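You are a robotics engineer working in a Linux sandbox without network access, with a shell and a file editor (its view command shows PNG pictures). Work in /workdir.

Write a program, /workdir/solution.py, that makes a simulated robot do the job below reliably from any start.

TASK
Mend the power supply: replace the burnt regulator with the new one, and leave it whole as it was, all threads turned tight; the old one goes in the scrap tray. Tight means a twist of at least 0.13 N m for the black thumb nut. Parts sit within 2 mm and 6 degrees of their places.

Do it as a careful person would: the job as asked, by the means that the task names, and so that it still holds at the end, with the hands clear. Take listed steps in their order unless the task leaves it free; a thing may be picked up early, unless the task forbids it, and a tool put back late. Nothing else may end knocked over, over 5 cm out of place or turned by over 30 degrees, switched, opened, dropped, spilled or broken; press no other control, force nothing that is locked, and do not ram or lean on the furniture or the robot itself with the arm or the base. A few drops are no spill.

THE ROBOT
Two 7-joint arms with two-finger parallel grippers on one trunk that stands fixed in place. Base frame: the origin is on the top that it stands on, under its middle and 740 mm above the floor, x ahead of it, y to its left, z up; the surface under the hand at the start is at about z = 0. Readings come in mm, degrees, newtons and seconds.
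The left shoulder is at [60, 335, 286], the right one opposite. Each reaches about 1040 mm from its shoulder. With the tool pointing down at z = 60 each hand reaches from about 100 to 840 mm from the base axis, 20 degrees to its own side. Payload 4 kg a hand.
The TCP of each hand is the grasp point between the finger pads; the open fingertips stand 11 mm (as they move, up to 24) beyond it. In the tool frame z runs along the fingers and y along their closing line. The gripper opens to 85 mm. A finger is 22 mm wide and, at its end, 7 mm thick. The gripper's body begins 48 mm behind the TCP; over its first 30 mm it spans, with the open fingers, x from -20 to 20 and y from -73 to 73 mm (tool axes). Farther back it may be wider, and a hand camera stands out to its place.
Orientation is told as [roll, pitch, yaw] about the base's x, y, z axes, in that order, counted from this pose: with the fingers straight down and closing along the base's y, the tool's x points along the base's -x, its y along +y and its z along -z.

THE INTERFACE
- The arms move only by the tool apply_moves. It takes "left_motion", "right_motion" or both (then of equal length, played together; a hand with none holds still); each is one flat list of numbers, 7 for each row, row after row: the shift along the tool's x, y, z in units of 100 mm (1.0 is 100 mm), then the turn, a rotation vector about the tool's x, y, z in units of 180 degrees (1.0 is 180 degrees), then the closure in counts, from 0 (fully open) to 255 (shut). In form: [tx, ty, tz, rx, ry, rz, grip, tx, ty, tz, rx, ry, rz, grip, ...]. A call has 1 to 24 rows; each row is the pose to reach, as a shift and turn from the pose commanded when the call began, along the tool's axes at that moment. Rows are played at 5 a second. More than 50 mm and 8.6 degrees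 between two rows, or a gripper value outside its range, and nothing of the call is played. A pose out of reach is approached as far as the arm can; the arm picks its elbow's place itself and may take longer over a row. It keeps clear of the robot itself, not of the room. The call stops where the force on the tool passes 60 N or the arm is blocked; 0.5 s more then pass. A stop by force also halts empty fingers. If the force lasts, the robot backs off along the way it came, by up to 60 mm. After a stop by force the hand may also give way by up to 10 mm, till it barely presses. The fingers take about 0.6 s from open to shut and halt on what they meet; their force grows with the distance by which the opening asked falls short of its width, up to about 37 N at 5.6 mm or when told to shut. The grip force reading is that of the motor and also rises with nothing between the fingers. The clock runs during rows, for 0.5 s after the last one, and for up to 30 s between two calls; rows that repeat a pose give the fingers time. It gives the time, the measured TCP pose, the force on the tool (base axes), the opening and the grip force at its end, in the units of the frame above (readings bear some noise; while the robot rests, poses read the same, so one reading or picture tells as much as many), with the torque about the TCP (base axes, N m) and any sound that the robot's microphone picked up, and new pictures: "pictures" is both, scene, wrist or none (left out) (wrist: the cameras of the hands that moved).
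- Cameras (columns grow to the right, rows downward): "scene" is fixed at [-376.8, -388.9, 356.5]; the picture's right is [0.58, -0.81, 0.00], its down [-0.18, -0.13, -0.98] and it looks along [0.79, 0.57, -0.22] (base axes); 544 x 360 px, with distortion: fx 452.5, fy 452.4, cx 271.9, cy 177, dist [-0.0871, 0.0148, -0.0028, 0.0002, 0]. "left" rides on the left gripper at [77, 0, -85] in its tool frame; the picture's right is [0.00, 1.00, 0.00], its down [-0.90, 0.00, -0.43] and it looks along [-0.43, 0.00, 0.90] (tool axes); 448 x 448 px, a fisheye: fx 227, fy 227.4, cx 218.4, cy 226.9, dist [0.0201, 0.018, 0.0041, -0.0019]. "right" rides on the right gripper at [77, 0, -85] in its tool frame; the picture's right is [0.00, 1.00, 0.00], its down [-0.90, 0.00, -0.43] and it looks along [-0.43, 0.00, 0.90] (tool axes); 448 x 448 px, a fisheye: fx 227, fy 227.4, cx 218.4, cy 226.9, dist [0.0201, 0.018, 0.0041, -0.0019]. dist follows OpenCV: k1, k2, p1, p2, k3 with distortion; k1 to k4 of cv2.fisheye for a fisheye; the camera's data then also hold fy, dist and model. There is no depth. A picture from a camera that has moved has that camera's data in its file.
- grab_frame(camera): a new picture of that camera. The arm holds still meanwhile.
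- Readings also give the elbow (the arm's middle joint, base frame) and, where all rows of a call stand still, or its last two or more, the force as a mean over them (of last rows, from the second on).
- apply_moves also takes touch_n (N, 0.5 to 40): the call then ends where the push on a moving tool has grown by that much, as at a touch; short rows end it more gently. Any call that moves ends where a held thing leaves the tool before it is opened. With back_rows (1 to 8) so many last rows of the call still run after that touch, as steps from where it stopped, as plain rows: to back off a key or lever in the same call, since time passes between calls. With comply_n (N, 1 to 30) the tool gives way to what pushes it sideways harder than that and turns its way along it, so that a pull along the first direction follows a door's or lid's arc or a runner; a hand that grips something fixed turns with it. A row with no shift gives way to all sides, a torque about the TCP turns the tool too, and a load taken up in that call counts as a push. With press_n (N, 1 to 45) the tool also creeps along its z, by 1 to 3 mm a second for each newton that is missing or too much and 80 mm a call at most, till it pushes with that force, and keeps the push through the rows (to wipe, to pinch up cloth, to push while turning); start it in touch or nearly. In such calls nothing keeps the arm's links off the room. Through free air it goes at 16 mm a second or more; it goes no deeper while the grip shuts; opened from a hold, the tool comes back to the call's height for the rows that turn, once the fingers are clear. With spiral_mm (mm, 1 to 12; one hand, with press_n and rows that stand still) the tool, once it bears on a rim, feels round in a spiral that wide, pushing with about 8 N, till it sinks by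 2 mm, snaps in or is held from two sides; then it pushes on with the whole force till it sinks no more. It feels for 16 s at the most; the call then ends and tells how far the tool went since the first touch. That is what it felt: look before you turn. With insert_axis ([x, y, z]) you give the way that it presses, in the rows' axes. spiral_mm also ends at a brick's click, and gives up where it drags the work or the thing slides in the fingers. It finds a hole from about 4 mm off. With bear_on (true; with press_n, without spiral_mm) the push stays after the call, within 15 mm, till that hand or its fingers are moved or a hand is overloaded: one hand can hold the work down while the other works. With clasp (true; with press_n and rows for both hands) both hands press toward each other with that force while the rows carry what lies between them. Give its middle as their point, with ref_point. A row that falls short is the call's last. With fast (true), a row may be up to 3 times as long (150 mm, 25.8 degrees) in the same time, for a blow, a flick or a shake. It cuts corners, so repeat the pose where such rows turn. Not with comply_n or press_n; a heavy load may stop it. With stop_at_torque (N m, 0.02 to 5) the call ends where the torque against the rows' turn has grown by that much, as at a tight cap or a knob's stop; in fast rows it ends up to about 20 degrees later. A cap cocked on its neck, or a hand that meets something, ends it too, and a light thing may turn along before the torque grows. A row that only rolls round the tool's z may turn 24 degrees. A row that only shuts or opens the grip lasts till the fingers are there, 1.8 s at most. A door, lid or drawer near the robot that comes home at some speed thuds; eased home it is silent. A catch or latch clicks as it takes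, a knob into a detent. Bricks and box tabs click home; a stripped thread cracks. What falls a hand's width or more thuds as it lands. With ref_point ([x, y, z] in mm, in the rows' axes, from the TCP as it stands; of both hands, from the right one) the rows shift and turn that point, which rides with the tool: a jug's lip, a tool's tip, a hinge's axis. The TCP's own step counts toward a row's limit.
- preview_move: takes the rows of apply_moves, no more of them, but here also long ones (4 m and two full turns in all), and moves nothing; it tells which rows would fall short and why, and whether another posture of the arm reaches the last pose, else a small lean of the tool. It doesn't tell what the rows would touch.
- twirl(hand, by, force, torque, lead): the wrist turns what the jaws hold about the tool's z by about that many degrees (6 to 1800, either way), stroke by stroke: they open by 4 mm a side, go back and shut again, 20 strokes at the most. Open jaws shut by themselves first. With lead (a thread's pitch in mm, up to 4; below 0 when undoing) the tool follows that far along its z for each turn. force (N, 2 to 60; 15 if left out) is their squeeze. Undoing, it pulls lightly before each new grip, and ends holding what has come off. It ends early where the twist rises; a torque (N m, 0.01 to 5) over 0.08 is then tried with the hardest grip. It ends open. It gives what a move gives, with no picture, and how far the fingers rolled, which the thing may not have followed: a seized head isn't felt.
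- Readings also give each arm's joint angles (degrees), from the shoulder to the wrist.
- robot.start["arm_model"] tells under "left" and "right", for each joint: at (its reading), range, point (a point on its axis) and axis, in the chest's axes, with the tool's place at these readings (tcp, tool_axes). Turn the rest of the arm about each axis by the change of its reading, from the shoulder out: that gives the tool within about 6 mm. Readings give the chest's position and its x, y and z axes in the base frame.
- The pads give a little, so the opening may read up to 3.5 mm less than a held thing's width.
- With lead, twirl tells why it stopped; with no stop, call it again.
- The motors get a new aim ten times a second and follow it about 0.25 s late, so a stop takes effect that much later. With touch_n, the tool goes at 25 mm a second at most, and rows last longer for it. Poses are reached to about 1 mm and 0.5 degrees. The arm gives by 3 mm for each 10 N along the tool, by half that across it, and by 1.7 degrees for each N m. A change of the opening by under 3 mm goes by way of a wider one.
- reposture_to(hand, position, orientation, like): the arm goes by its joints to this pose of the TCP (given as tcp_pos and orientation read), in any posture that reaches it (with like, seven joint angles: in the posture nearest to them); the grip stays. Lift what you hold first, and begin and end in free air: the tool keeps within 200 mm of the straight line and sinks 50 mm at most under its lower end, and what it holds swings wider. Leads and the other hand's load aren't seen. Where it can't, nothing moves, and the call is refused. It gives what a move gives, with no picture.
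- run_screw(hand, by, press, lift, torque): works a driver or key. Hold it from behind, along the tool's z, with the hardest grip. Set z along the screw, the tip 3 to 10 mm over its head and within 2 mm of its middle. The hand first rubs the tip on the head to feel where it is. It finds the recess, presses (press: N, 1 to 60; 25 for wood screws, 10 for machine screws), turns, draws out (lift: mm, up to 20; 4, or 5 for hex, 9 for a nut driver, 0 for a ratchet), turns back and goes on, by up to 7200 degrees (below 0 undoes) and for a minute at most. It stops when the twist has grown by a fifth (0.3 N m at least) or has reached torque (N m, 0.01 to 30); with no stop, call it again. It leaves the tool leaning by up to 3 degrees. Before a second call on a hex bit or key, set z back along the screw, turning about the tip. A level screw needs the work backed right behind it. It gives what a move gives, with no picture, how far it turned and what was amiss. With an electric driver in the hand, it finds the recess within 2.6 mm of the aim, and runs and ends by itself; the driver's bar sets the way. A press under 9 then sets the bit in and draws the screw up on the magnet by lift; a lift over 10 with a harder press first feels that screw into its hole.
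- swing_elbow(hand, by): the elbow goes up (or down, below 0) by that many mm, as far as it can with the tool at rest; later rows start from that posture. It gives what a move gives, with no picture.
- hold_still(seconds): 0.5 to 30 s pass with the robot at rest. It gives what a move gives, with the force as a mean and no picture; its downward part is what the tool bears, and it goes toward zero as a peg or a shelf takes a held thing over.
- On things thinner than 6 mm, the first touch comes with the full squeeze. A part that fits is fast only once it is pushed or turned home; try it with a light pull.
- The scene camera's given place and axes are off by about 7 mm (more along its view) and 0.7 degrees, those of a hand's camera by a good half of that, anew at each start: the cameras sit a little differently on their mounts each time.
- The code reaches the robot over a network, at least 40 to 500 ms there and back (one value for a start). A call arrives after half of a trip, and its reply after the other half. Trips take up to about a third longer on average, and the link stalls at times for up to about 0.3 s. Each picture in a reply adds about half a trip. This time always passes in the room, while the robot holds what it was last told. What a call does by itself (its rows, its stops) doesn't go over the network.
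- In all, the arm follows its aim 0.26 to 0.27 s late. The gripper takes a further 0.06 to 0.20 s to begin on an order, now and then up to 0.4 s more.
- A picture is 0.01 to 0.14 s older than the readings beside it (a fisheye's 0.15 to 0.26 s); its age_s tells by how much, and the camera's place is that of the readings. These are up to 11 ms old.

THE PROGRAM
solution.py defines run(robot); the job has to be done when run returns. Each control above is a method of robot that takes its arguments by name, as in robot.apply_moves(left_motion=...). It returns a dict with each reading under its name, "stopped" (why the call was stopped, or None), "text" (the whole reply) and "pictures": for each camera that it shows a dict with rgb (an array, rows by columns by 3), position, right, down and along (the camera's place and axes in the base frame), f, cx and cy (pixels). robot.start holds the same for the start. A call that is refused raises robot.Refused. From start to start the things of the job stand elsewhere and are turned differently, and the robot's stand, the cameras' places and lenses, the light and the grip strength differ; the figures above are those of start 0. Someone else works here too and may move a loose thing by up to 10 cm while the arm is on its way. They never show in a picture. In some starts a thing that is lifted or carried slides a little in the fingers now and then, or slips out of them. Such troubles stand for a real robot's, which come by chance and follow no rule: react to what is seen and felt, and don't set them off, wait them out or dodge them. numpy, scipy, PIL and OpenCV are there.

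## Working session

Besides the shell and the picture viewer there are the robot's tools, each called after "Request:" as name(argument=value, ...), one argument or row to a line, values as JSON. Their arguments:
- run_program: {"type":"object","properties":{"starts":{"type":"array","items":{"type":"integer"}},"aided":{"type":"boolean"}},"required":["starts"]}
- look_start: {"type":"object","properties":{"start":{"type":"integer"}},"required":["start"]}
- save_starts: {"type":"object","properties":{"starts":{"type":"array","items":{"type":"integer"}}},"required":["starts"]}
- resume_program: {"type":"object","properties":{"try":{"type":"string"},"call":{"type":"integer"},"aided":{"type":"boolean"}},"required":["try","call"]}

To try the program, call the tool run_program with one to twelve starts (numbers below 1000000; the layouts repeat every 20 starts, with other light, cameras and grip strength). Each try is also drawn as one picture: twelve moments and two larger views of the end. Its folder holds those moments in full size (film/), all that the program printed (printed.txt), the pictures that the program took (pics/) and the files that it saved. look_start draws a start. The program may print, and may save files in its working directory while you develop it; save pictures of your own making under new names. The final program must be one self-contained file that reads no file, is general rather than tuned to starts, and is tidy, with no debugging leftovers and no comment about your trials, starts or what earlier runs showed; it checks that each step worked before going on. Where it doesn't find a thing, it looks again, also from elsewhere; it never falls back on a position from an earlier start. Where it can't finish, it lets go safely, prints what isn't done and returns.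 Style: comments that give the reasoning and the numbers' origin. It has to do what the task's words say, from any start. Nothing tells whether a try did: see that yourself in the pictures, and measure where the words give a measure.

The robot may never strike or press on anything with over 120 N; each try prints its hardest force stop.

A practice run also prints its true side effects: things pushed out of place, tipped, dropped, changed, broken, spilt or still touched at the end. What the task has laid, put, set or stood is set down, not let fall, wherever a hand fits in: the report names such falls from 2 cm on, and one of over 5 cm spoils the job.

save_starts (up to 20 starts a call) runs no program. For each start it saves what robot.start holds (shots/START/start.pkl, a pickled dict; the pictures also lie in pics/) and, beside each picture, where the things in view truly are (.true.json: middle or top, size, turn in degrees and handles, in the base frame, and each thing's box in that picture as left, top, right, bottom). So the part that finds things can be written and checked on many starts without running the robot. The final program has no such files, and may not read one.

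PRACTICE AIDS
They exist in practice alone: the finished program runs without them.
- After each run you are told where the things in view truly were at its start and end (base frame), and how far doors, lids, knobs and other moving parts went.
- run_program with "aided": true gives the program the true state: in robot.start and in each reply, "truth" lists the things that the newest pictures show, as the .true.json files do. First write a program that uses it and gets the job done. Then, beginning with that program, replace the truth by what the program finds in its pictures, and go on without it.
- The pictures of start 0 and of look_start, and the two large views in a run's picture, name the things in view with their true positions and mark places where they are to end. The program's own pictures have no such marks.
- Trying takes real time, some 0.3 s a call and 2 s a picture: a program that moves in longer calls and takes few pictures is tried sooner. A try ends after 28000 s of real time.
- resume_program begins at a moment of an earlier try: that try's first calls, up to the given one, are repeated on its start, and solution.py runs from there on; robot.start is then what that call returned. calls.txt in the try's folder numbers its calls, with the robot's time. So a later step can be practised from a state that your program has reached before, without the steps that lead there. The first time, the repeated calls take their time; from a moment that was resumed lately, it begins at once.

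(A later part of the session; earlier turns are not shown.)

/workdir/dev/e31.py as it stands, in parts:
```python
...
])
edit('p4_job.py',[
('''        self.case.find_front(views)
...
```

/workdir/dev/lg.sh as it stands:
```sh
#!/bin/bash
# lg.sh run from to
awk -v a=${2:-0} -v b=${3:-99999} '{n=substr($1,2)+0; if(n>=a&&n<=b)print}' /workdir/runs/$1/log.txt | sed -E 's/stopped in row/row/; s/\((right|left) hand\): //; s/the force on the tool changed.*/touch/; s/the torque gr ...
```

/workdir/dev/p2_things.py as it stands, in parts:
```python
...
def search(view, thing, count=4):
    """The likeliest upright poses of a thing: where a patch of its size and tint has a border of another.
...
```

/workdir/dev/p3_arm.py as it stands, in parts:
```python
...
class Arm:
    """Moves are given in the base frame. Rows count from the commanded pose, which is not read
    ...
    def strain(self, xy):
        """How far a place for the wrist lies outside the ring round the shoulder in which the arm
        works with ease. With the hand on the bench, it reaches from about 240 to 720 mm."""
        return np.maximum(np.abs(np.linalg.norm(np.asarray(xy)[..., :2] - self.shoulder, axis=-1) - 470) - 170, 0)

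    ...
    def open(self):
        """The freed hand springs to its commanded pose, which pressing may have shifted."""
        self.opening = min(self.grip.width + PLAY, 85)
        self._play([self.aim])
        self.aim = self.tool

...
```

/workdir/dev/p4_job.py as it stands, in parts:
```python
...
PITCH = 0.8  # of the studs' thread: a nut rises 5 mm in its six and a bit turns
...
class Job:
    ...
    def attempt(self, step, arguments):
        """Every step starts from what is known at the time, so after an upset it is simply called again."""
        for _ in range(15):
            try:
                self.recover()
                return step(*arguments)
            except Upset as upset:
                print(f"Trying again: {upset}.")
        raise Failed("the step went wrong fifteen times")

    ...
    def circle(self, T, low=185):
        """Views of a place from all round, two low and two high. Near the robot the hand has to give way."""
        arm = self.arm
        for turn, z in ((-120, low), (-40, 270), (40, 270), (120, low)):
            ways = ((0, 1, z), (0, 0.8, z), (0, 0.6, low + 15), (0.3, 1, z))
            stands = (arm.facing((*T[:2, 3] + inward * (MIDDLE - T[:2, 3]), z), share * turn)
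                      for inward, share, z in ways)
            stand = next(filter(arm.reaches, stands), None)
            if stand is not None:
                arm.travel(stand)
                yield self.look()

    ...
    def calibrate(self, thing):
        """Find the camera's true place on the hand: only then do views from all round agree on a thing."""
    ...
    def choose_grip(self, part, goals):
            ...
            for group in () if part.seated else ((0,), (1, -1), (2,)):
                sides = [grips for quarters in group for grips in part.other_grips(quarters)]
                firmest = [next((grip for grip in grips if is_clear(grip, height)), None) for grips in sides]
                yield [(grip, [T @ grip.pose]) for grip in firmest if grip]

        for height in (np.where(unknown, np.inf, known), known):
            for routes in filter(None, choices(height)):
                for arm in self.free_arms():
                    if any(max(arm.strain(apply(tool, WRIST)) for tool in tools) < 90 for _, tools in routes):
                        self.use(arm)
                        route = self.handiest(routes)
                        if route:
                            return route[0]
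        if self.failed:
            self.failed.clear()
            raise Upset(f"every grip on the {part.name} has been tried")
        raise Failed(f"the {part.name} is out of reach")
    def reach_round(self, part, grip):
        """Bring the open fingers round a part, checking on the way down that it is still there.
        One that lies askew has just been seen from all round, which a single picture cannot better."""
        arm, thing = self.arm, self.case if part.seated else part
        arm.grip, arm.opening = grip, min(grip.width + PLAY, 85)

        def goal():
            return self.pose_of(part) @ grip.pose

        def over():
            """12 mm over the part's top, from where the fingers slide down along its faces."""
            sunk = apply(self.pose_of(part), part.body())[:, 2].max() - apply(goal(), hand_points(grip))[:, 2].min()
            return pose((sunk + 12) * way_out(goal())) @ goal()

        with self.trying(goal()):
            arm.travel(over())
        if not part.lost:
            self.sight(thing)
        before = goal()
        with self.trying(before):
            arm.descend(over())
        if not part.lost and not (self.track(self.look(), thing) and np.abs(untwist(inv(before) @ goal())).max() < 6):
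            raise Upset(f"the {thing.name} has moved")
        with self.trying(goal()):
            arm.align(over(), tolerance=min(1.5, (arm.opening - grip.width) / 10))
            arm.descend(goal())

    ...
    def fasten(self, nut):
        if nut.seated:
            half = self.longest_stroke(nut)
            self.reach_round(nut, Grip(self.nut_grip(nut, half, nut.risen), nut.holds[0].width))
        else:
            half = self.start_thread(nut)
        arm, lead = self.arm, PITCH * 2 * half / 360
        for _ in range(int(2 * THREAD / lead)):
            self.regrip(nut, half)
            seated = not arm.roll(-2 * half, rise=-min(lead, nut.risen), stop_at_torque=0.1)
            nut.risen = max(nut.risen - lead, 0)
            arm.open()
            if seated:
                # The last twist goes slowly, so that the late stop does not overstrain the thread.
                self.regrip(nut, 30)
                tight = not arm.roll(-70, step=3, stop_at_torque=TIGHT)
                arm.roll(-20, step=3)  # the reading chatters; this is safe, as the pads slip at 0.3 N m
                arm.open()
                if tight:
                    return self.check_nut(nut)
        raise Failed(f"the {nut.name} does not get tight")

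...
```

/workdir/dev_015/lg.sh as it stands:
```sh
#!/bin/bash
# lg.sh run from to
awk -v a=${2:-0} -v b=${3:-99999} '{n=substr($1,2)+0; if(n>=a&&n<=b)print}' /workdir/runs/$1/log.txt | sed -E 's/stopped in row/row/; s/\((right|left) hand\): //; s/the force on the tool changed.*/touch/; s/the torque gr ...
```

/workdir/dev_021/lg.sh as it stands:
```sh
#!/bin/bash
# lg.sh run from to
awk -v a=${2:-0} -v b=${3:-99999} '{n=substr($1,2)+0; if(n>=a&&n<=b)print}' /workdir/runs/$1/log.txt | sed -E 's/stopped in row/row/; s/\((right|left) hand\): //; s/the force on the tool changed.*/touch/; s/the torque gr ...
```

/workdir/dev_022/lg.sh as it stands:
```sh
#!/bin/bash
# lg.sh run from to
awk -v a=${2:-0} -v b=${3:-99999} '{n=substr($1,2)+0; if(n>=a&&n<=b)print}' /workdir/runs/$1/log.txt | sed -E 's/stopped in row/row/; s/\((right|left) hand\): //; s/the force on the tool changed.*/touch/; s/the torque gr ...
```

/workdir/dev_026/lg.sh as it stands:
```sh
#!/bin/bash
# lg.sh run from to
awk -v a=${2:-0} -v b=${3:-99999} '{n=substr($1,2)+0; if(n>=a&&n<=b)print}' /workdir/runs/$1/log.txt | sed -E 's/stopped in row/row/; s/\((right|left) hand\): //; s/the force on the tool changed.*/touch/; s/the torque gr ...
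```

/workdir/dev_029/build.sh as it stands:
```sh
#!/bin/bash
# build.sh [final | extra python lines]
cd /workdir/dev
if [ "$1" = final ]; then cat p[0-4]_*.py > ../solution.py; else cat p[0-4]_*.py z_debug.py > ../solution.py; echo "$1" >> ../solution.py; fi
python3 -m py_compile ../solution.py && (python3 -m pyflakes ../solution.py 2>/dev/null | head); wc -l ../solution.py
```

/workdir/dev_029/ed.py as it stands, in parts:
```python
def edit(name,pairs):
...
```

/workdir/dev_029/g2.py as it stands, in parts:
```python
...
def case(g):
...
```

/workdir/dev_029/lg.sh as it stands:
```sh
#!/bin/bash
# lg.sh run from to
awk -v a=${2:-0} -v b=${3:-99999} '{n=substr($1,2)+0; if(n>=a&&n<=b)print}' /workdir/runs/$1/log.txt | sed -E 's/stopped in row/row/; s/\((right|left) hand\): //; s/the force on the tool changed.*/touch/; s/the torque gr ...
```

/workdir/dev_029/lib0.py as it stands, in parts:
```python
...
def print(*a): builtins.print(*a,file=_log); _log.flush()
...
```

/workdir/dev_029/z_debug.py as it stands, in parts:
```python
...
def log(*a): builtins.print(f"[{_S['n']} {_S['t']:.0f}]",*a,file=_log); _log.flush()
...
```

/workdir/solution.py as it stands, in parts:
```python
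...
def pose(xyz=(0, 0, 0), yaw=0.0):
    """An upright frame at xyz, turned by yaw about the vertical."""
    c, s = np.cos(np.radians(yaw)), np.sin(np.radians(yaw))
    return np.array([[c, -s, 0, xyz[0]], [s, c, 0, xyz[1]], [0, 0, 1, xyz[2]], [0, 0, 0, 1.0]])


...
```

View /workdir/pics/a.png

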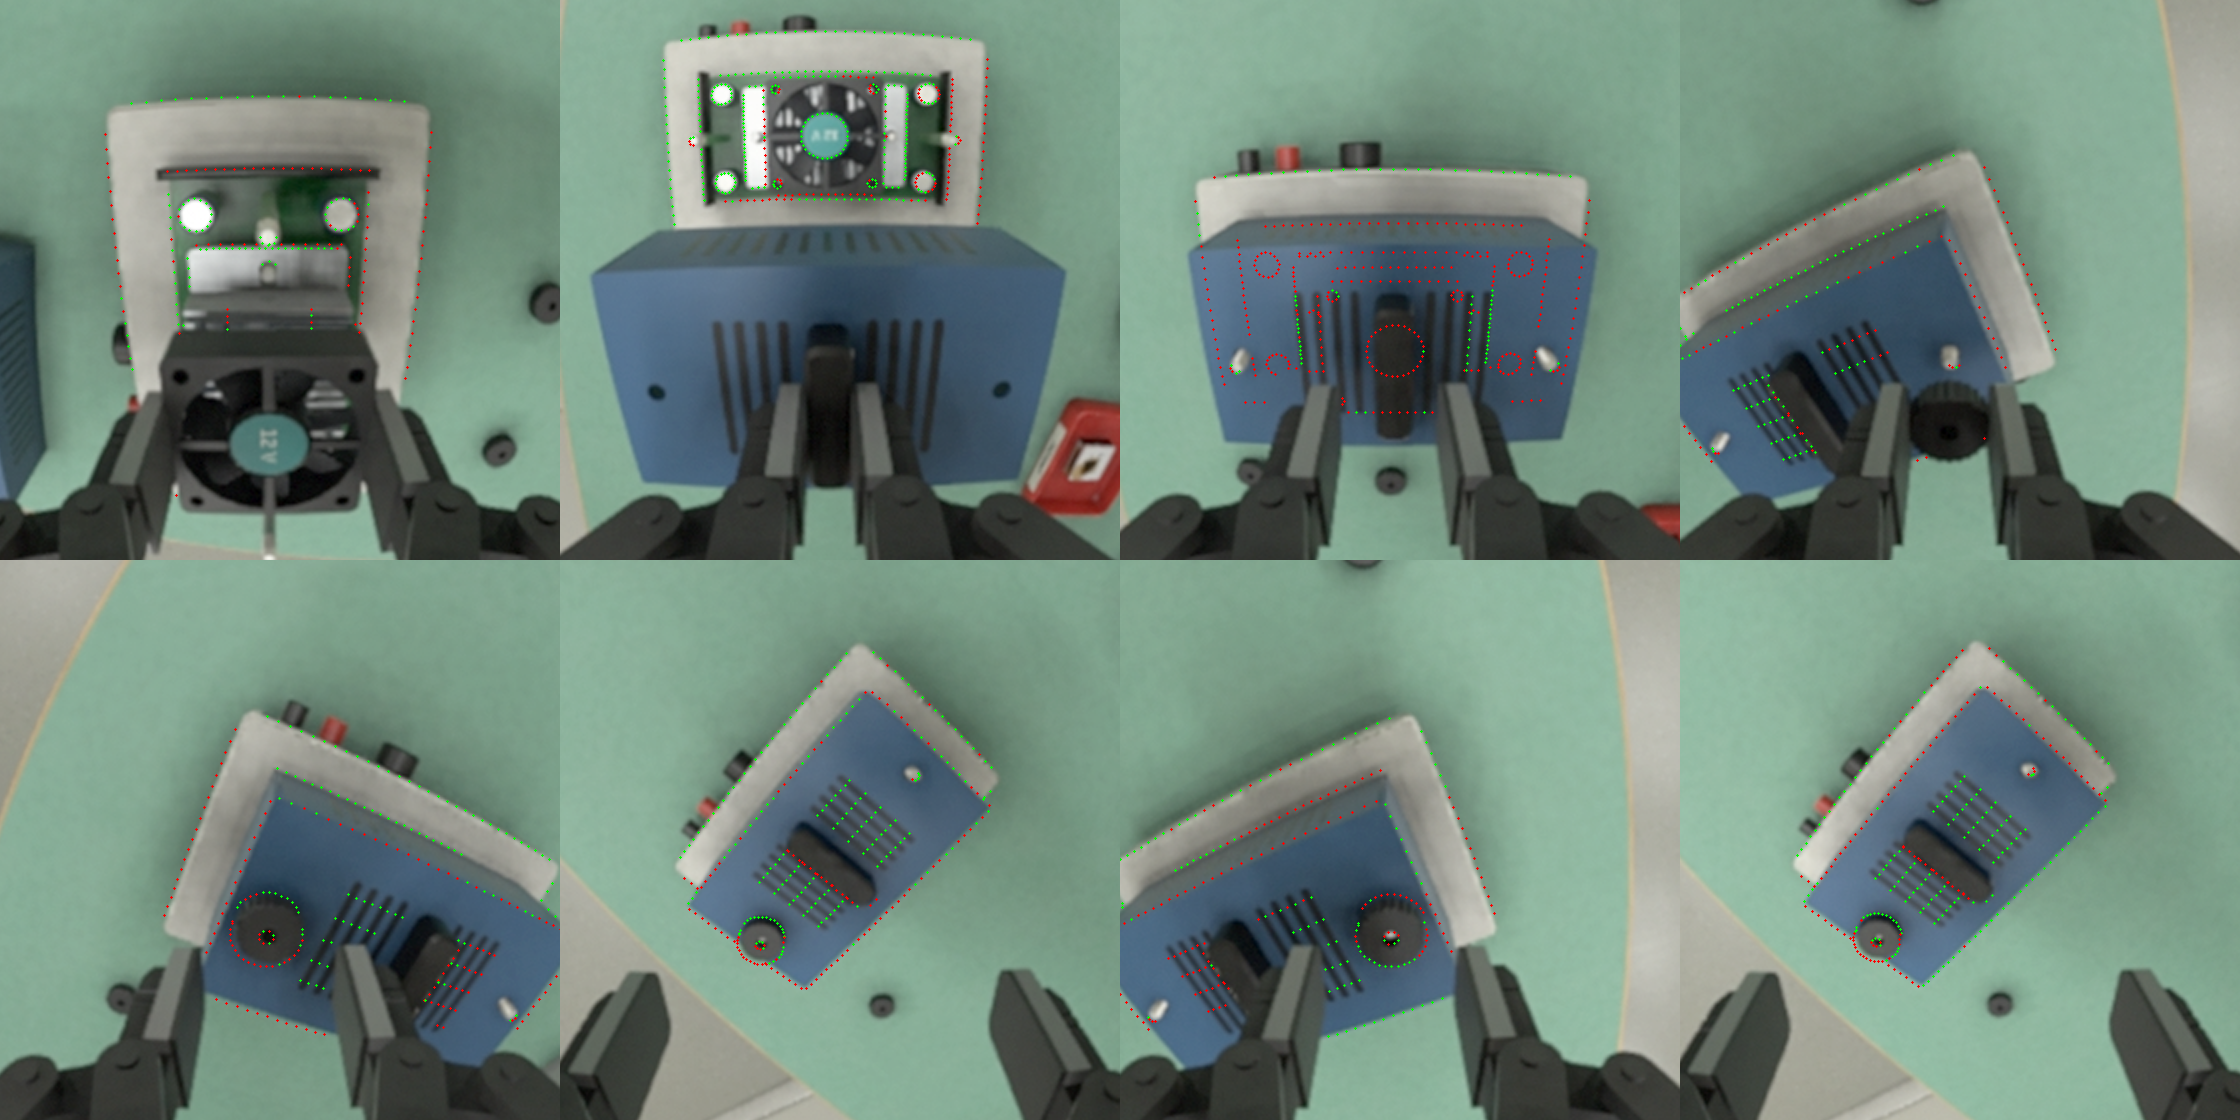

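```bash
cd /workdir/runs; for r in 0{2[2-9],30}_start*; do [ -f $r/log.txt ] || continue; n=$(grep -c calibrated $r/log.txt); if [ $n -gt 1 ]; then grep calibrated $r/log.txt | sed "s/np.float64//g; s/^/$r /" | cut -c1-170; fi; done; cat ../dev/p3_arm.py
```

```text
022_start90 [23 39]  calibrated right [ 1.35  1.52 -0.9   0.23  0.48  0.18] 139.2 127.8 0.0 74.4 0.0 [0.75, 0.69, 0.69, 0.78]
022_start90 [339 594]  calibrated left [ 0.29  1.11  7.98 -0.05  0.55  0.26] 182.2 -216.2 0.0 -88.0 0.0 [1.0, 0.95, 1.0, 0.88]
023_start103 [23 43]  calibrated right [ 2.77 -1.49 -9.44 -0.4   0.46  0.12] 239.9 138.7 0.0 60.5 0.0 [0.93, 0.91, 0.87, 0.89]
023_start103 [159 312]  calibrated left [ 1.22 -3.4  -6.56 -0.29  0.05 -0.01] 240.4 138.8 0.0 61.5 0.0 [0.88, 0.86, 0.84, 0.95]
023_start106 [24 45]  calibrated right [ 1.16 -2.94 -4.33  0.1  -0.13 -0.16] 201.1 94.2 0.0 114.3 0.0 [0.91, 0.83, 0.83, 0.86]
023_start106 [294 591]  calibrated left [ 5.79  1.51 12.28 -0.16  0.08 -0.11] 200.6 93.9 0.0 113.7 0.0 [0.9, 0.95, 0.91, 0.88]
024_start101 [23 39]  calibrated right [ 3.8   1.52 -3.07 -0.44  0.4   0.09] 281.2 232.0 0.0 87.6 0.0 [(0.96), (0.88), (0.87), (0.91)]
024_start101 [420 784]  calibrated left [ 1.07 -1.73  5.2  -0.17 -0.1  -0.05] 281.4 232.2 0.0 87.7 0.0 [(0.97), (1.0), (0.9), (0.92)]
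024_start102 [23 35]  calibrated right [ 1.7   0.54  3.45 -0.29 -0.49 -0.31] 331.0 227.4 0.0 132.7 0.0 [(0.9), (0.84), (0.83), (0.86)]
024_start102 [354 645]  calibrated left [-0.86  2.36 -5.93 -0.6  -0.39 -0.21] 330.6 226.6 0.0 133.5 0.0 [(0.97), (1.0), (0.96), (0.97)]
024_start112 [26 45]  calibrated right [ 0.39 -1.85 -4.98 -0.3   0.02 -0.08] 271.1 -58.8 0.0 62.1 0.0 [(0.87), (0.88), (0.86), (0.84)]
024_start112 [60 80]  calibrated left [-1.31 -2.13 -2.31 -0.33  0.15  0.04] 271.3 -59.5 0.0 61.7 0.0 [(0.87), (0.89), (0.83), (0.9)]
024_start118 [24 36]  calibrated left [-1.91 -1.32 -3.78 -0.07  0.54  0.27] 221.0 94.3 0.0 55.0 0.0 [(0.87), (0.87), (0.84), (0.9)]
024_start118 [476 880]  calibrated right [ 3.73 -5.92 -2.1   0.26 -0.12 -0.17] 220.9 94.3 0.0 55.4 0.0 [(0.89), (0.92), (0.95), (0.92)]
026_start126 [24 38]  calibrated right [ 0.05 -1.39  2.32 -0.31 -0.01  0.08] 201.3 93.0 0.0 113.9 0.0 [(0.92), (0.87), (0.84), (0.84)]
026_start126 [581 1110]  calibrated left [ 3.52 -0.05  5.19  0.01 -0.07 -0.1 ] 201.5 91.9 0.0 113.8 0.0 [(0.99), (0.99), (0.98), (0.96)]
026_start127 [23 36]  calibrated left [ 1.56 -1.57  1.45 -0.66  0.1  -0.  ] 269.7 28.7 0.0 111.0 0.0 [(0.87), (0.86), (0.9), (0.91)]
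026_start127 [456 747]  calibrated right [-0.35 -0.42 -5.75 -0.06 -0.27 -0.08] 267.9 28.3 0.0 110.9 0.0 [(0.86), (0.83), (0.91), (0.89)]
026_start129 [23 40]  calibrated left [ -1.62  -5.11 -10.33   0.05  -0.1    0.  ] 302.3 -51.5 0.0 10.3 0.0 [(0.81), (0.92), (0.78), (0.84)]
026_start129 [301 553]  calibrated right [-2.68 -2.59  3.13  0.03  0.19  0.15] 301.5 -50.7 0.0 10.0 0.0 [(0.95), (0.96), (0.95), (0.89)]
026_start131 [24 38]  calibrated left [ 1.85 -1.83 -9.79 -0.49  0.25  0.06] 346.0 235.6 0.0 158.0 0.0 [(0.89), (0.84), (0.84), (0.84)]
026_start131 [678 1093]  calibrated right [-2.8  -0.88  4.78 -0.21 -0.02  0.07] 345.9 235.7 0.0 157.5 0.0 [(0.94), (0.9), (0.85), (0.93)]
027_start122 [23 34]  calibrated right [-0.03  1.38 -0.52 -0.15  0.32  0.17] 331.4 227.4 0.0 133.3 0.0 [(0.89), (0.92), (0.88), (0.9)]
027_start122 [448 741]  calibrated left [ 2.43  3.15 -2.67  0.01  0.38  0.03] 331.5 227.1 0.0 133.7 0.0 [(0.91), (0.98), (0.98), (0.91)]
027_start129 [24 41]  calibrated left [ -1.04  -4.82 -10.42   0.11  -0.28  -0.06] 302.4 -51.4 0.0 10.3 0.0 [(0.79), (0.89), (0.78), (0.85)]
027_start129 [288 542]  calibrated right [-3.03 -2.56  3.29  0.02  0.24  0.22] 301.8 -51.1 0.0 9.6 0.0 [(0.97), (0.97), (0.95), (0.92)]
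027_start132 [23 38]  calibrated right [ 4.37 -1.97  3.75 -0.09 -0.07 -0.2 ] 270.9 -60.4 0.0 61.6 0.0 [(0.9), (0.85), (0.89), (0.88)]
027_start132 [553 1001]  calibrated left [ 2.61  4.32  7.08 -0.15  0.26  0.1 ] 270.8 -61.2 0.0 60.8 0.0 [(0.95), (0.99), (0.9), (0.93)]
027_start134 [30 43]  calibrated right [-1.55 -4.54  2.25 -0.7   0.4   0.25] 250.6 -74.7 0.0 72.9 0.0 [(0.91), (0.88), (0.84), (0.86)]
027_start134 [459 708]  calibrated left [ 1.74 -3.04 -0.56 -0.42  0.53  0.21] 251.0 -74.2 0.0 73.7 0.0 [(0.73), (0.8), (0.75), (0.71)]
027_start137 [23 34]  calibrated right [-0.5  -2.01  1.58 -0.05 -0.06 -0.02] 231.8 167.7 0.0 17.6 0.0 [(0.94), (0.89), (0.95), (0.94)]
027_start137 [435 741]  calibrated left [ -3.36   0.34 -10.58  -0.46   0.15   0.18] 232.2 167.5 0.0 18.6 0.0 [(0.93), (0.98), (0.98), (0.95)]
030_start164 [23 34]  calibrated right [-1.87  0.78 -6.66  0.15  0.05  0.13] 290.5 229.6 0.0 66.4 0.0 [(0.9), (0.87), (0.78), (0.84)]
030_start164 [712 1265]  calibrated left [-1.12 -2.43 -5.19 -0.13 -0.25 -0.12] 291.0 229.8 0.0 -113.2 0.0 [(0.81), (0.89), (0.89), (0.91)]
030_start165 [24 38]  calibrated left [ 4.82 -2.44 -1.6  -0.57 -0.16 -0.2 ] 450.7 242.8 0.0 103.5 0.0 [(0.83), (0.86), (0.79), (0.92)]
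030_start165 [492 854]  calibrated right [-1.56  0.26 -1.53 -0.21  0.28  0.22] 451.3 242.3 0.0 -76.5 0.0 [(0.91), (0.86), (0.88), (0.93)]
030_start168 [26 56]  calibrated left [-1.76 -1.45  2.99  0.11 -0.1   0.05] 394.7 137.1 0.0 84.8 0.0 [(0.87), (0.87), (0.86), (0.88)]
030_start168 [696 1346]  calibrated right [-1.22  0.21  2.93 -0.01  0.03  0.03] 392.9 136.5 0.0 -95.6 0.0 [(0.91), (0.92), (0.87), (0.87)]
030_start169 [24 33]  calibrated right [ 0.08 -3.49 -2.65 -0.02  0.13 -0.17] 301.7 -51.6 0.0 10.8 0.0 [(0.9), (0.88), (0.9), (0.94)]
030_start169 [389 598]  calibrated left [-0.05  1.89 11.07  0.27  0.12  0.04] 117.9 -161.2 0.0 -22.1 0.0 [(1.0), (1.0), (0.89), (0.9)]


# --------------------------------------------------------------------------
# An arm
# --------------------------------------------------------------------------

CARRY = 135  # the lowest point of the hand or its load travels at this height: 15 mm over the case's handle
MIDDLE = np.array([280.0, 0.0])  # of the bench, where both arms have room
HIGH = 270  # the TCP's height for a move by the joints, on which it may sink by 50 mm and its load swings
SIDE_ROOM = 560  # how far to either side a leaning wrist may go: beyond the mat there may be partitions

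# From the robot's arm model: the wrist's place in the tool frame, lengths, and the joints' ranges less a margin.
WRIST = (0, 0, -310)
SHOULDER_Z, UPPER_ARM, FOREARM = 286, 421, 315
STRETCH = UPPER_ARM + FOREARM - 20
EASY_RANGE = (165, 120, 165, 142, 165, 112, 165)

ROW_UNITS = np.array([100, 100, 100, 180, 180, 180])  # what 1.0 stands for in a row of apply_moves


class Upset(Exception):
    """A step went otherwise than planned; it is worth looking again and repeating it."""


class Failed(Exception):
    """The job cannot be finished."""


class Arm:
    """Moves are given in the base frame. Rows count from the commanded pose, which is not read
    back, so aim keeps an estimate of it. A held part is in part, its pose in the tool frame in held."""

    def __init__(self, robot, side):
        self.robot, self.side = robot, side
        self.sign = 1 if side == "left" else -1
        self.shoulder = np.array([60.0, 335.0 * self.sign])
        self.mount, self.mat, self.calibrated = np.zeros(6), None, False
        self.part = self.held = self.grip = None
        self._read(robot.start)
        self.aim, self.opening, self.knocks = self.tool, 85, 0

    def _read(self, reply):
        self.reply = reply
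        turned = Rotation.from_euler("xyz", self.reading("orientation"), degrees=True)
        self.tool = pose(self.reading("tcp_pos"))
        self.tool[:3, :3] = turned.as_matrix() @ TOOL_DOWN
        self.gap = self.reading("finger_gap")

    def reading(self, name):
        return self.reply[f"{self.side}_{name}"]

    # ---- where the arm can go ----

    def bearing(self, xy):
        out = np.asarray(xy)[..., :2] - self.shoulder
        return np.degrees(np.arctan2(out[..., 1], out[..., 0]))

    def strain(self, xy):
        """How far a place for the wrist lies outside the ring round the shoulder in which the arm
        works with ease. With the hand on the bench, it reaches from about 240 to 720 mm."""
        return np.maximum(np.abs(np.linalg.norm(np.asarray(xy)[..., :2] - self.shoulder, axis=-1) - 470) - 170, 0)

    def posture(self, T, shifts=0.0):
        """The natural joint angles for T, or for T shifted to many places: the elbow straight over
        the line from the shoulder to the wrist."""
        wrist = apply(T, WRIST) + shifts
        span = np.linalg.norm(wrist - (*self.shoulder, SHOULDER_Z), axis=-1)
        cosines = ((wrist[..., 2] - SHOULDER_Z) / span,
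                   (span ** 2 + UPPER_ARM ** 2 - FOREARM ** 2) / (2 * span * UPPER_ARM),
                   (span ** 2 - UPPER_ARM ** 2 - FOREARM ** 2) / (2 * UPPER_ARM * FOREARM))
        slope, lift, bend = np.degrees(np.arccos(np.clip(cosines, -1, 1)))
        forearm = Rotation.from_euler("ZY", np.stack([self.bearing(wrist), slope - lift + bend], -1), degrees=True)
        hand = forearm.inv() * Rotation.from_matrix((T @ pose(yaw=180))[:3, :3])
        roll, flex, spin = hand.as_euler("ZYZ", degrees=True).T
        back = np.abs(roll) > 135  # the wrist then bends backward instead
        angles = (-self.bearing(wrist), slope - lift, 0 * span, bend,
                  roll + 180 * back, np.where(back, -flex, flex), spin + 180 * back)
        return wrap(np.stack(angles, -1)) * np.resize([self.sign, 1], 7)

    def at_ease(self, T, shifts=0.0):
        """Whether the natural posture takes the hand smoothly down to T from high above."""
        low, high = self.posture(T, shifts), self.posture(self.above(T, HIGH), shifts)
        within = (np.maximum(np.abs(low), np.abs(high)) < EASY_RANGE) & (np.abs(high - low) < 70)
        return within.all(-1) & (high[..., 3] > 15) & (np.abs((apply(T, WRIST) + shifts)[..., 1]) < SIDE_ROOM)

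    def facing(self, xyz, turn):
        """The tool pointing down with the wrist at a turn: 0 has the camera away from the shoulder."""
        return tool_pose(xyz, self.bearing(xyz) + 180 + turn)

    def watching(self, T):
        """The pose from which the camera sees, past the hand's load, what lies under T."""
        return T @ pose((-self.part.stand_off if self.part else 0, 0, 0))

    def turn_at(self, T, near=0.0):
        return near + wrap(yaw_of(T) - self.bearing(T[:2, 3]) - 180 - near)

    def _way(self, stops, step, turn_step):
        """Poses from the aim through the stops. The wrist never turns through the end of its range,
        and straight lines are bent away from the shoulder where they would come too near it."""
        poses, start = [], self.aim
        turn = self.turn_at(start, near=-self.sign * self.reading("joint angles")[6])
        for goal in stops:
            a, b = start[:3, 3], goal[:3, 3]
            nearest = min(np.linalg.norm(p[:2] - self.shoulder) for p in (a, b))

            def points(count):
                line = np.linspace(a, b, count + 1)
                out = line[:, :2] - self.shoulder
                line[:, :2] = self.shoulder + out * np.maximum(nearest / np.linalg.norm(out, axis=1, keepdims=True), 1)
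                return line

            end_turn = self.turn_at(goal, near=turn)
            if abs(end_turn - turn) > 20:  # a small turn is never made the long way round
                end_turn = wrap(end_turn)
            sweep = end_turn - turn + self.bearing(b) - self.bearing(a)
            lean_a, lean_b = (untwist(inv(tool_pose(T[:3, 3], yaw_of(T))) @ T) for T in (start, goal))
            length = 20 * np.linalg.norm(np.diff(points(20), axis=0), axis=1).max()
            count = int(max(length / step, (abs(sweep) + np.linalg.norm(lean_b - lean_a)) / turn_step)) + 1
            for share, point in zip(np.linspace(0, 1, count + 1)[1:], points(count)[1:]):
                lean = lean_a + share * (lean_b - lean_a)
                poses.append(tool_pose(point, yaw_of(start) + share * sweep) @ twist(lean))
            start, turn = goal, end_turn
        return poses

    def above(self, T, z=0.0):
        """T raised to the travelling height, and to z at least."""
        hang = T[2, 3] - apply(T @ self.held, self.part.body())[:, 2].min() if self.part else 24
        return raised(T, max(0, max(z, CARRY + hang) - T[2, 3]))

    def _climb(self, T, z):
        """The stops from T up to the travelling height and on to z. Far out, the arm has to draw in to get higher."""
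        high = self.above(T, z)
        out = apply(high, WRIST) - (*self.shoulder, SHOULDER_Z)
        excess = 1 - np.sqrt(STRETCH ** 2 - out[2] ** 2) / np.hypot(*out[:2])
        return [self.above(T), pose(-excess * out * (1, 1, 0)) @ high] if excess > 0 else [high]

    def _stops(self, goals, detour):
        """Up, across and down to each goal. A detour turns the wrist over the middle of the bench,
        where the camera swings clear of the robot's own columns."""
        stops = [self.aim]
        for goal in goals:
            up, down = self._climb(stops[-1], goal[2, 3]), self._climb(goal, stops[-1][2, 3])[::-1]
            middle = [self.facing((*MIDDLE, down[0][2, 3]), self.turn_at(T)) for T in (up[-1], down[0])]
            stops += [*up, *middle * detour, *down, goal]
        return stops[1:]

    def _preview(self, stops):
        try:
            return self.robot.preview_move(**self._rows(self._way(stops, 300, 120), unwind=True))["text"]
        except self.robot.Refused:  # too long a way to be previewed
            return ""

    def _route(self, goals):
        """The stops of an open way to the goals, or None."""
        ways = (self._stops(goals, detour) for detour in (False, True))
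        return next((stops for stops in ways if "every row is in reach" in self._preview(stops)), None)

    def _can_swing(self, goal):
        """Only a preview knows whether the goal is clear of the robot itself."""
        text = self._preview(self._stops([goal], False)) if self.at_ease(goal) else ""
        return "every row is in reach" in text or "another posture of the arm reaches" in text

    def reaches(self, *goals):
        """Whether the hand can travel to these poses in turn. A move would just fall short, unannounced."""
        if any(map(leans, (self.aim, *goals))):
            return all(map(self._can_swing, goals))
        return self._route(goals) is not None

    # ---- moves ----

    def _rows(self, poses, unwind=False):
        """A preview's long rows take their turns literally, so there they have to count on past 180 degrees."""
        rows, last = [], np.zeros(3)
        for T in poses:
            move = untwist(inv(self.aim) @ T)
            if unwind and move[3:] @ last < 0 and np.linalg.norm(move[3:] - last) > 180:
                move[3:] *= 1 - 360 / np.linalg.norm(move[3:])
            last = move[3:]
            rows += [*map(float, move / ROW_UNITS), round((85 - self.opening) * 3)]
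        return {f"{self.side}_motion": rows}

    def _note(self, reply, aim=None):
        """Take in the reply to a move, and tell whether it ran to its end. A load lost on the way is an upset."""
        self._read(reply)
        stopped = reply["stopped"] or ""
        self.aim = self.tool if stopped or aim is None else aim
        self.knocks += "was blocked" in stopped
        if "passed its limit" in stopped or self.knocks > 2:
            self.knocks = 0
            raise Failed("the arm has struck something")
        if self.part and self.gap < self.grip.width - 5:
            part, self.part = self.part, None
            part.pose, part.lost = self.tool @ self.held, True
            raise Upset(f"the {part.name} slipped out")
        return not stopped

    def _play(self, poses, **options):
        """Play the rows, 24 to a call, and tell whether they all ran. Pressing shifts the commanded pose."""
        for first in range(0, len(poses), 24):
            some = poses[first:first + 24]
            reply = self.robot.apply_moves(**self._rows(some), **options)
            if not self._note(reply, None if "press_n" in options else some[-1]):
                return False
        return True

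    def _arrive(self, goal):
        """The joints stick and slip, which scatters each arrival by 0.8 mm. So the reading corrects
        the estimate of the commanded pose by half only."""
        for _ in range(3):
            miss = untwist(inv(goal) @ self.tool)
            if np.linalg.norm(miss[:3]) < 8 and np.linalg.norm(miss[3:]) < 3:
                self.aim = goal @ twist(miss / 2)
                return
            self._play([self.aim])
        self.aim = self.tool
        raise Upset("the hand fell short of its goal")

    def go(self, goal, step=40):
        if not self._play(self._way([goal], step, 8) + [goal]):
            raise Upset("the hand was stopped")
        self._arrive(goal)

    def align(self, goal, tolerance=0.6):
        """Nudge the hand until it stands on the goal, or as near as four arrivals bring it."""
        for _ in range(4):
            miss = untwist(inv(goal) @ self.tool)
            if np.hypot(*miss[:2]) < tolerance and abs(miss[2]) < 1.2 and np.abs(miss[3:]).max() < 0.7:
                return
            self.go(goal, step=5 if np.linalg.norm(miss[:3]) < 15 else 30)

    def rise(self, z=0.0):
        for goal in self._climb(self.aim, z):
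            if goal[2, 3] > self.aim[2, 3] + 3:
                self.go(goal, step=12 if self.part else 25)

    def swing(self, goal):
        """Go by the joints to the natural posture high over a goal. In rows, the arm would pick its
        elbow's place itself, and with a leaning hand that can be far out to the side."""
        self.rise(HIGH)
        goal = self._climb(goal, HIGH)[-1]
        angles = Rotation.from_matrix(goal[:3, :3] @ TOOL_DOWN).as_euler("xyz", degrees=True)
        try:
            reply = self.robot.reposture_to(hand=self.side, position=goal[:3, 3].tolist(),
                                            orientation=angles.tolist(), like=self.posture(goal).tolist())
        except self.robot.Refused:
            raise Upset("the hand's way is barred") from None
        if not self._note(reply):
            raise Upset("the hand was stopped")

    def straighten(self):
        """Big turns of the wrist also drive the elbow outward, toward the furniture, and wind up the
        shoulder. If so, or if it leans, the empty arm goes back to its natural posture."""
        wrist = apply(self.tool, WRIST)
        outward = self.sign * apply(inv(pose((*self.shoulder, 0), self.bearing(wrist))), self.reading("elbow"))[1]
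        wound = abs(wrap(self.reading("joint angles")[0] - self.posture(self.tool)[0]))
        if not self.part and (leans(self.aim) or outward > 150 or wound > 60):
            with suppress(Upset):
                self.swing(self.facing((*wrist[:2], self.aim[2, 3]), np.clip(self.turn_at(self.aim), -130, 130)))

    def travel(self, goal):
        """Go to the goal's place, but not below the travelling height."""
        self.rise()
        self.straighten()
        goal = self.above(goal)
        stops = None if leans(self.aim) or leans(goal) else self._route([goal])
        if stops is None:
            self.swing(goal)
            stops = self._route([goal])
        if stops is None:
            raise Upset("the hand's way is barred")
        if not self._play(self._way(stops, 30 if self.part else 40, 8) + [goal]):
            raise Upset("the hand was stopped")
        self._arrive(goal)

    def feel(self, goal, step=2, force=4):
        """Move until something is touched, and tell whether it was. The stop comes 0.25 s late, so
        rows of 2 mm keep the push under 12 N; longer rows (25 mm/s) are for ways that should be free."""
        touched = not self._play(self._way([goal], step, 4), touch_n=force)
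        if not touched:
            self._arrive(goal)
        return touched

    def descend(self, goal):
        if self.feel(goal, step=15, force=6):
            raise Upset("something is in the way")

    def press(self, feel_round):
        """Press on, and if need be feel round for the hole; 4 mm is well over the error of the aim."""
        self._play([self.aim] * 5, press_n=10, **({"spiral_mm": 4} if feel_round else {}))

    def roll(self, angle, rise=0.0, step=23.5, **options):
        """Turn about the tool's own axis, counter-clockwise from above; tell whether it ran to its end."""
        shares = np.linspace(0, 1, int(abs(angle) / step) + 2)[1:]
        return self._play([self.aim @ pose((0, 0, -rise * share), -angle * share) for share in shares], **options)

    def pull(self, rise):
        """Rise by so much, and tell how hard the hand is then held back."""
        self._play([raised(self.aim, rise)] * 3)
        return -self.reply.get(f"{self.side}_mean force", self.reading("ft_force"))[2]

    def open(self):
        """The freed hand springs to its commanded pose, which pressing may have shifted."""
        self.opening = min(self.grip.width + PLAY, 85)
        self._play([self.aim])
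        self.aim = self.tool

    def close(self, gently=False):
        """Fingers that shut at full speed tip a light part that stands loose, so they pause just before it."""
        for self.opening in (self.grip.width + 3, 0) if gently else (0,):
            self._play([self.aim])
        if abs(self.gap - self.grip.width) > 3.5:  # the pads give by up to that much
            self.open()
            raise Upset("the fingers missed")

    def picture(self):
        """A picture is up to 0.26 s older than the place given with it, so the arm must be at rest."""
        for _ in range(4):
            before = self.tool
            self._play([self.aim])
            if np.abs(untwist(inv(before) @ self.tool) * [1, 1, 1, 3, 3, 3]).max() < 0.8:
                break
        return self.robot.grab_frame(camera=self.side)["pictures"][self.side]

    def park(self):
        """Beside the robot, clear of the other arm's work and above all that stands on the bench."""
        self.travel(self.facing((300, 560 * self.sign, 340), 0))
```

```bash
cd /workdir/runs; python3 - <<'E'
import glob,re,collections
import numpy as np
out=[]
for r in sorted(glob.glob('02[2-7]_*')+glob.glob('030_*')):
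    try: L=open(r+'/log.txt').read().split('\n')
    except: continue
    for name in ('power supply','cover','fan','heat sink','nut','regulator','tray'):
        s=[(float(m[2]),m[1]) for l in L for m in [re.search(r'track [a-z ]*%s (True|False) ([\d.]+)'%name,l)] if m]
        if s: out.append((name,r,min(x for x,_ in s),sum(b=='False' for _,b in s),len(s),min([x for x,b in s if b=='True'] or [9])))
for name in ('power supply','cover','fan','heat sink','nut','regulator','tray'):
    o=[x for x in out if x[0]==name]
    print(name,len(o),'min true pct',np.percentile([x[5] for x in o],[0,5,25,50]).round(2),'falses',[(x[1][:3]+':'+x[1][9:],x[3],x[2]) for x in o if x[3]>1][:20])
E
```

```text
power supply 75 min true pct [0.49 0.66 0.73 0.77] falses [('023:101', 2, 0.49), ('023:106', 3, 0.3), ('023:108', 2, 0.47), ('024:101', 3, 0.49), ('024:115', 3, 0.46), ('025:108', 2, 0.46), ('026:129', 3, 0.42), ('027:129', 2, 0.42), ('027:132', 2, 0.47), ('030:169', 17, 0.38), ('030:170', 4, 0.38), ('030:173', 3, 0.22)]
cover 63 min true pct [0.52 0.77 0.86 0.9 ] falses [('026:127', 2, 0.08), ('026:131', 2, 0.06)]
fan 63 min true pct [0.6  0.84 0.91 0.95] falses [('026:126', 2, 0.0), ('027:122', 2, 0.0), ('027:129', 2, 0.0), ('027:132', 2, 0.05), ('030:155', 2, 0.0), ('030:166', 2, 0.0)]
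heat sink 61 min true pct [0.7  0.75 0.82 0.92] falses [('026:125', 2, 0.04)]
nut 71 min true pct [0.62 0.76 0.88 0.93] falses []
regulator 75 min true pct [0.71 0.77 0.9  0.95] falses [('022:84', 2, 0.0), ('022:90', 2, 0.0), ('023:106', 3, 0.0), ('030:164', 2, 0.01), ('030:169', 2, 0.0)]
tray 75 min true pct [0.37 0.49 0.76 0.85] falses []
```

```bash
cd /workdir/dev; ./lg.sh 030_start168 | grep -n -E "PRINT|STEP|DROPPED|parked|hunt|note|grip " | sed -n '30,120p' | cut -c1-200
```

```text
178:[526 989]  grip second nut left w22 plain True rest 0 tool 395.5 295.6 26.5 -149.7 180.0 z-of-x 0.00 z-of-y 0.00
183:[544 1019] DROPPED second nut rows 26 399.5 187.6 135.0 -117.0 0.1
184:[544 1019] PRINT Trying again: the second nut slipped out.
185:[564 1046]  hunt second nut 4 0.80 n177 [417.9 166.  109. ] t180 TRUE [419.0, 166.0, 109.0] t180 y45.0 | [389.0, 85.0, 109.0] t0 y37.0
186:[564 1046]  note second nut askew 417.9 166.0 115.0 143.5 180.0
187:[565 1046]  grip second nut left w22 plain False rest 90 tool 422.9 159.8 134.7 128.5 150.0 z-of-x -0.50 z-of-y 0.00
190:[571 1081] PRINT Trying again: something is in the way.
192:[593 1110]  hunt second nut 4 0.76 n167 [418.  166.1 109. ] t180 TRUE [419.0, 166.0, 109.0] t180 y45.0 | [389.0, 85.0, 109.0] t0 y37.0
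193:[593 1110]  note second nut askew 418.0 166.1 115.0 144.8 180.0
194:[594 1110]  grip second nut left w22 plain False rest 90 tool 411.9 161.1 134.7 39.8 150.0 z-of-x -0.50 z-of-y 0.00
196:[605 1156] PRINT Trying again: the fingers missed.
198:[627 1186]  hunt second nut 4 0.76 n164 [421.4 168.8 109. ] t180 TRUE [422.0, 169.0, 109.0] t180 y44.0 | [389.0, 85.0, 109.0] t0 y37.0
199:[627 1186]  note second nut askew 421.4 168.8 115.0 -83.6 180.0
200:[628 1186]  grip second nut left w22 plain False rest 90 tool 423.7 162.8 132.1 111.4 150.0 z-of-x -0.50 z-of-y -0.00
207:[649 1255] PRINT Trying again: the second nut needs another look.
209:[671 1292]  hunt second nut 4 0.82 n109 [367.5 -88.4  11.5] t90 TRUE [368.0, -88.0, 11.0] t90 y45.0 | [389.0, 85.0, 109.0] t0 y37.0
210:[671 1292]  note second nut askew 363.3 -84.1 11.5 134.7 90.0
211:[674 1318]  parked left
212:[675 1318]  grip second nut right w22 plain False rest 0 tool 375.6 -96.5 27.9 134.7 150.0 z-of-x -0.50 z-of-y 0.00
223:[709 1383] PRINT Trying again: the hand's way is barred.
224:[709 1383] STEP 12 screw the second nut tight real 1743
227:[711 1383] PRINT Trying again: the hand's way is barred.
228:[711 1383] STEP 12 screw the second nut tight real 1745
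231:[713 1383] PRINT Trying again: the hand's way is barred.
232:[713 1383] STEP 12 screw the second nut tight real 1747
237:[723 1410] PRINT Trying again: the second nut needs another look.
239:[731 1425] PRINT Trying again: the hand fell short of its goal.
240:[733 1430]  parked right
242:[755 1463]  hunt second nut 4 0.97 n171 [516.7 355.5   6. ] t0 TRUE [517.0, 356.0, 6.0] t0 y78.0 | [389.0, 85.0, 109.0] t0 y37.0
243:[755 1463]  note second nut standing 516.7 355.5 0.0 -179.7 0.0
244:[755 1463] STEP 12 screw the second nut tight real 1824
245:[756 1463]  grip second nut left w22 plain True rest 0 tool 516.7 355.5 26.5 -164.7 180.0 z-of-x 0.00 z-of-y 0.00
269:[842 1656] PRINT Done: the new regulator is in, the supply is closed, and the burnt one is in the scrap tray.
```

```bash
cd /workdir/dev; for r in 170 173; do grep -B2 -A3 "power supply False" ../runs/030_start$r/log.txt | cut -c1-170; echo ======; done | head -90
```

```text
[0 0]  spot scrap tray True 294.2 -103.8 0.0 54.2 0.0 
[2 6]  parked left
[8 16]  track power supply False 0.38 149.0 128.5 0.0 75.5 0.0 TRUE [138.8 128.4] z0.0 y-105.0 t0
[8 16]  spot power supply True 129.4 132.6 0.0 75.4 0.0 TRUE [138.8 128.4] z0.0 y-105.0 t0
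[13 23]  track power supply False 0.40 129.4 132.6 0.0 75.4 0.0 TRUE [138.8 128.4] z0.0 y-105.0 t0
[13 23]  spot power supply True 133.6 120.6 0.0 75.3 0.0 TRUE [138.8 128.4] z0.0 y-105.0 t0
[18 29]  track power supply False 0.51 133.6 120.6 0.0 75.3 0.0 TRUE [138.8 128.4] z0.0 y-105.0 t0
[18 29]  spot power supply True 145.0 122.3 0.0 75.3 0.0 TRUE [138.8 128.4] z0.0 y-105.0 t0
[23 35]  track power supply False 0.43 145.0 122.3 0.0 75.3 0.0 TRUE [138.8 128.4] z0.0 y-105.0 t0
[23 35]  spot power supply True 145.5 134.5 0.0 75.3 0.0 TRUE [138.8 128.4] z0.0 y-105.0 t0
[23 35]  calibrated right [-2.87 -7.45 -4.78  0.09 -0.01  0.01] 138.2 128.8 0.0 75.3 0.0 [np.float64(0.88), np.float64(0.77), np.float64(0.76), np.float64(0.84)]
[23 35]  track new regulator False 0.00 288.1 -245.9 0.0 -88.3 0.0 TRUE [ 277. -248.] z0.0 y-89.0 t0
======
[0 0]  spot scrap tray True 412.8 149.1 0.0 93.8 0.0 
[2 6]  parked left
[8 17]  track power supply False 0.48 271.8 201.3 0.0 94.3 0.0 TRUE [270.  208.4] z0.0 y-86.0 t0
[8 17]  spot power supply True 276.1 212.6 0.0 94.2 0.0 TRUE [270.  208.4] z0.0 y-86.0 t0
[13 23]  track power supply True 0.57 275.4 214.0 0.0 94.1 0.0 TRUE [270.  208.4] z0.0 y-86.0 t0
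[18 29]  track power supply False 0.22 275.4 214.0 0.0 94.1 0.0 TRUE [270.  208.4] z0.0 y-86.0 t0
[18 29]  spot power supply True 264.7 205.4 0.0 94.3 0.0 TRUE [270.  208.4] z0.0 y-86.0 t0
[23 36]  track power supply False 0.46 264.7 205.4 0.0 94.3 0.0 TRUE [270.  208.4] z0.0 y-86.0 t0
[23 36]  spot power supply True 272.8 201.3 0.0 94.2 0.0 TRUE [270.  208.4] z0.0 y-86.0 t0
[23 36]  calibrated right [ 5.73 -3.66  2.17 -0.28  0.21 -0.17] 271.0 207.8 0.0 94.5 0.0 [np.float64(0.86), np.float64(0.75), np.float64(0.83), np.float64(0.85)]
[23 36]  track new regulator False 0.00 446.7 16.2 0.0 -70.2 0.0 TRUE [444.  25.] z0.0 y-70.0 t0
======
```

```bash
cd /workdir/dev; cp -r /workdir/dev /workdir/dev_030; cat > e33.py <<'E'
from ed import edit
edit('p4_job.py',[
("""        arm, thing = self.arm, self.case if part.seated else part
        arm.grip, arm.opening = grip,""","""        arm, thing = self.arm, self.case if part.seated else part
        if not arm.calibrated:
            # A small part tells the camera's height poorly, so it serves only an arm that cannot work at the case.
            self.calibrate(self.case if part.lost or arm.strain(self.case.pose[:2, 3]) < OVERREACH else thing)
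        arm.grip, arm.opening = grip,"""),
("""        arm = self.arm
        if not arm.calibrated:
            self.calibrate(self.case if part.seated or part.lost else part)
        self.reach_round(part, grip)
""","""        arm = self.arm
        self.reach_round(part, grip)
"""),
("""        arm = self.arm
        if not arm.calibrated:
            self.calibrate(self.case)
        lead = PITCH * 2 * half / 360
""","""        arm, lead = self.arm, PITCH * 2 * half / 360
"""),
("for tool in tools) < 90 for _, tools in routes)","for tool in tools) < OVERREACH for _, tools in routes)"),
("for _ in range(15):","for _ in range(20):"),
("fifteen times","twenty times"),
])
edit('p3_arm.py',[
("""EASY_RANGE = (165, 120, 165, 142, 165, 112, 165)
""","""EASY_RANGE = (165, 120, 165, 142, 165, 112, 165)
OVERREACH = 90  # with the wrist so far outside its easy ring (see Arm.strain), a pose is out of reach
"""),
])
E
python3 e33.py; sed -n 288,322p p4_job.py; ./build.sh final; awk 'length>120' ../solution.py; python3 -m pyflakes ../solution.py 2>&1 | head; cat p0_head.py
```

```text
        return self.case.seat_of(part) if part.seated else part.pose

    def choose_grip(self, part, goals):
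        """Take the arm and the grip that reach both the part and a goal, or failing that the part. Grips
        that leave it nearer to upright come first; those that have met something, or might, come last."""
        T = self.pose_of(part)
        known = heights(thing for thing in self.things() if thing is not part)
        unknown = self.bench.footprints({*self.things(), part} if part.lost else self.things())[1]

        def is_clear(grip, height):
            tool = T @ grip.pose
            points = apply(tool, hand_points(grip))
            if part.seated:
                return True
            if not (-0.6 < tool[2, 0] < 0.9 and abs(tool[2, 1]) < 0.8 and tool[2, 2] < -0.4):  # from well above
                return False
            overhung = part.shape.holds(apply(inv(T), [points + rise * way_out(tool) for rise in (10, 25, 45)]))
            return not overhung and self.untried(tool, 8) and np.all(points[:, 2] > height[cell_of(points)] + 1)

        def choices(height):
            plain = [grip for grip in part.plain_grips() if is_clear(grip, height)]
            yield [(grip, [T @ grip.pose, goal @ grip.pose]) for grip in plain for goal in goals]
            yield [(grip, [T @ grip.pose]) for grip in plain]
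            for group in () if part.seated else ((0,), (1, -1), (2,)):
                sides = [grips for quarters in group for grips in part.other_grips(quarters)]
                firmest = [next((grip for grip in grips if is_clear(grip, height)), None) for grips in sides]
                yield [(grip, [T @ grip.pose]) for grip in firmest if grip]

        for height in (np.where(unknown, np.inf, known), known):
            for routes in filter(None, choices(height)):
                for arm in self.free_arms():
                    if any(max(arm.strain(apply(tool, WRIST)) for tool in tools) < OVERREACH for _, tools in routes):
                        self.use(arm)
                        route = self.handiest(routes)
                        if route:
1900 ../solution.py
python3.13: No module named pyflakes
"""Mend the power supply: swap its burnt regulator for the new one and close it again.

The leaflet builds the supply in the order regulator, heat sink, fan, cover, two thumb nuts. The
parts come off in the reverse order, wait on free spots of the bench, and go back the way round
they were. All seeing is done with the hand cameras: a thing is first picked out by its tint, then
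a model of its edges is fitted to the picture. A held part is measured in the same picture as the
case, so neither a camera error nor a slide in the fingers spoils the aim. Every step is checked,
and is repeated from a fresh look if something has moved, slipped or is in the way. A part that has
fallen is searched for from all round, picked up as it lies, and turned upright on a free spot.

Units are mm, degrees, N and N m.
"""

from collections import namedtuple
from contextlib import contextmanager, suppress
from itertools import product

import cv2
import numpy as np
from scipy import ndimage
from scipy.spatial.transform import Rotation
```

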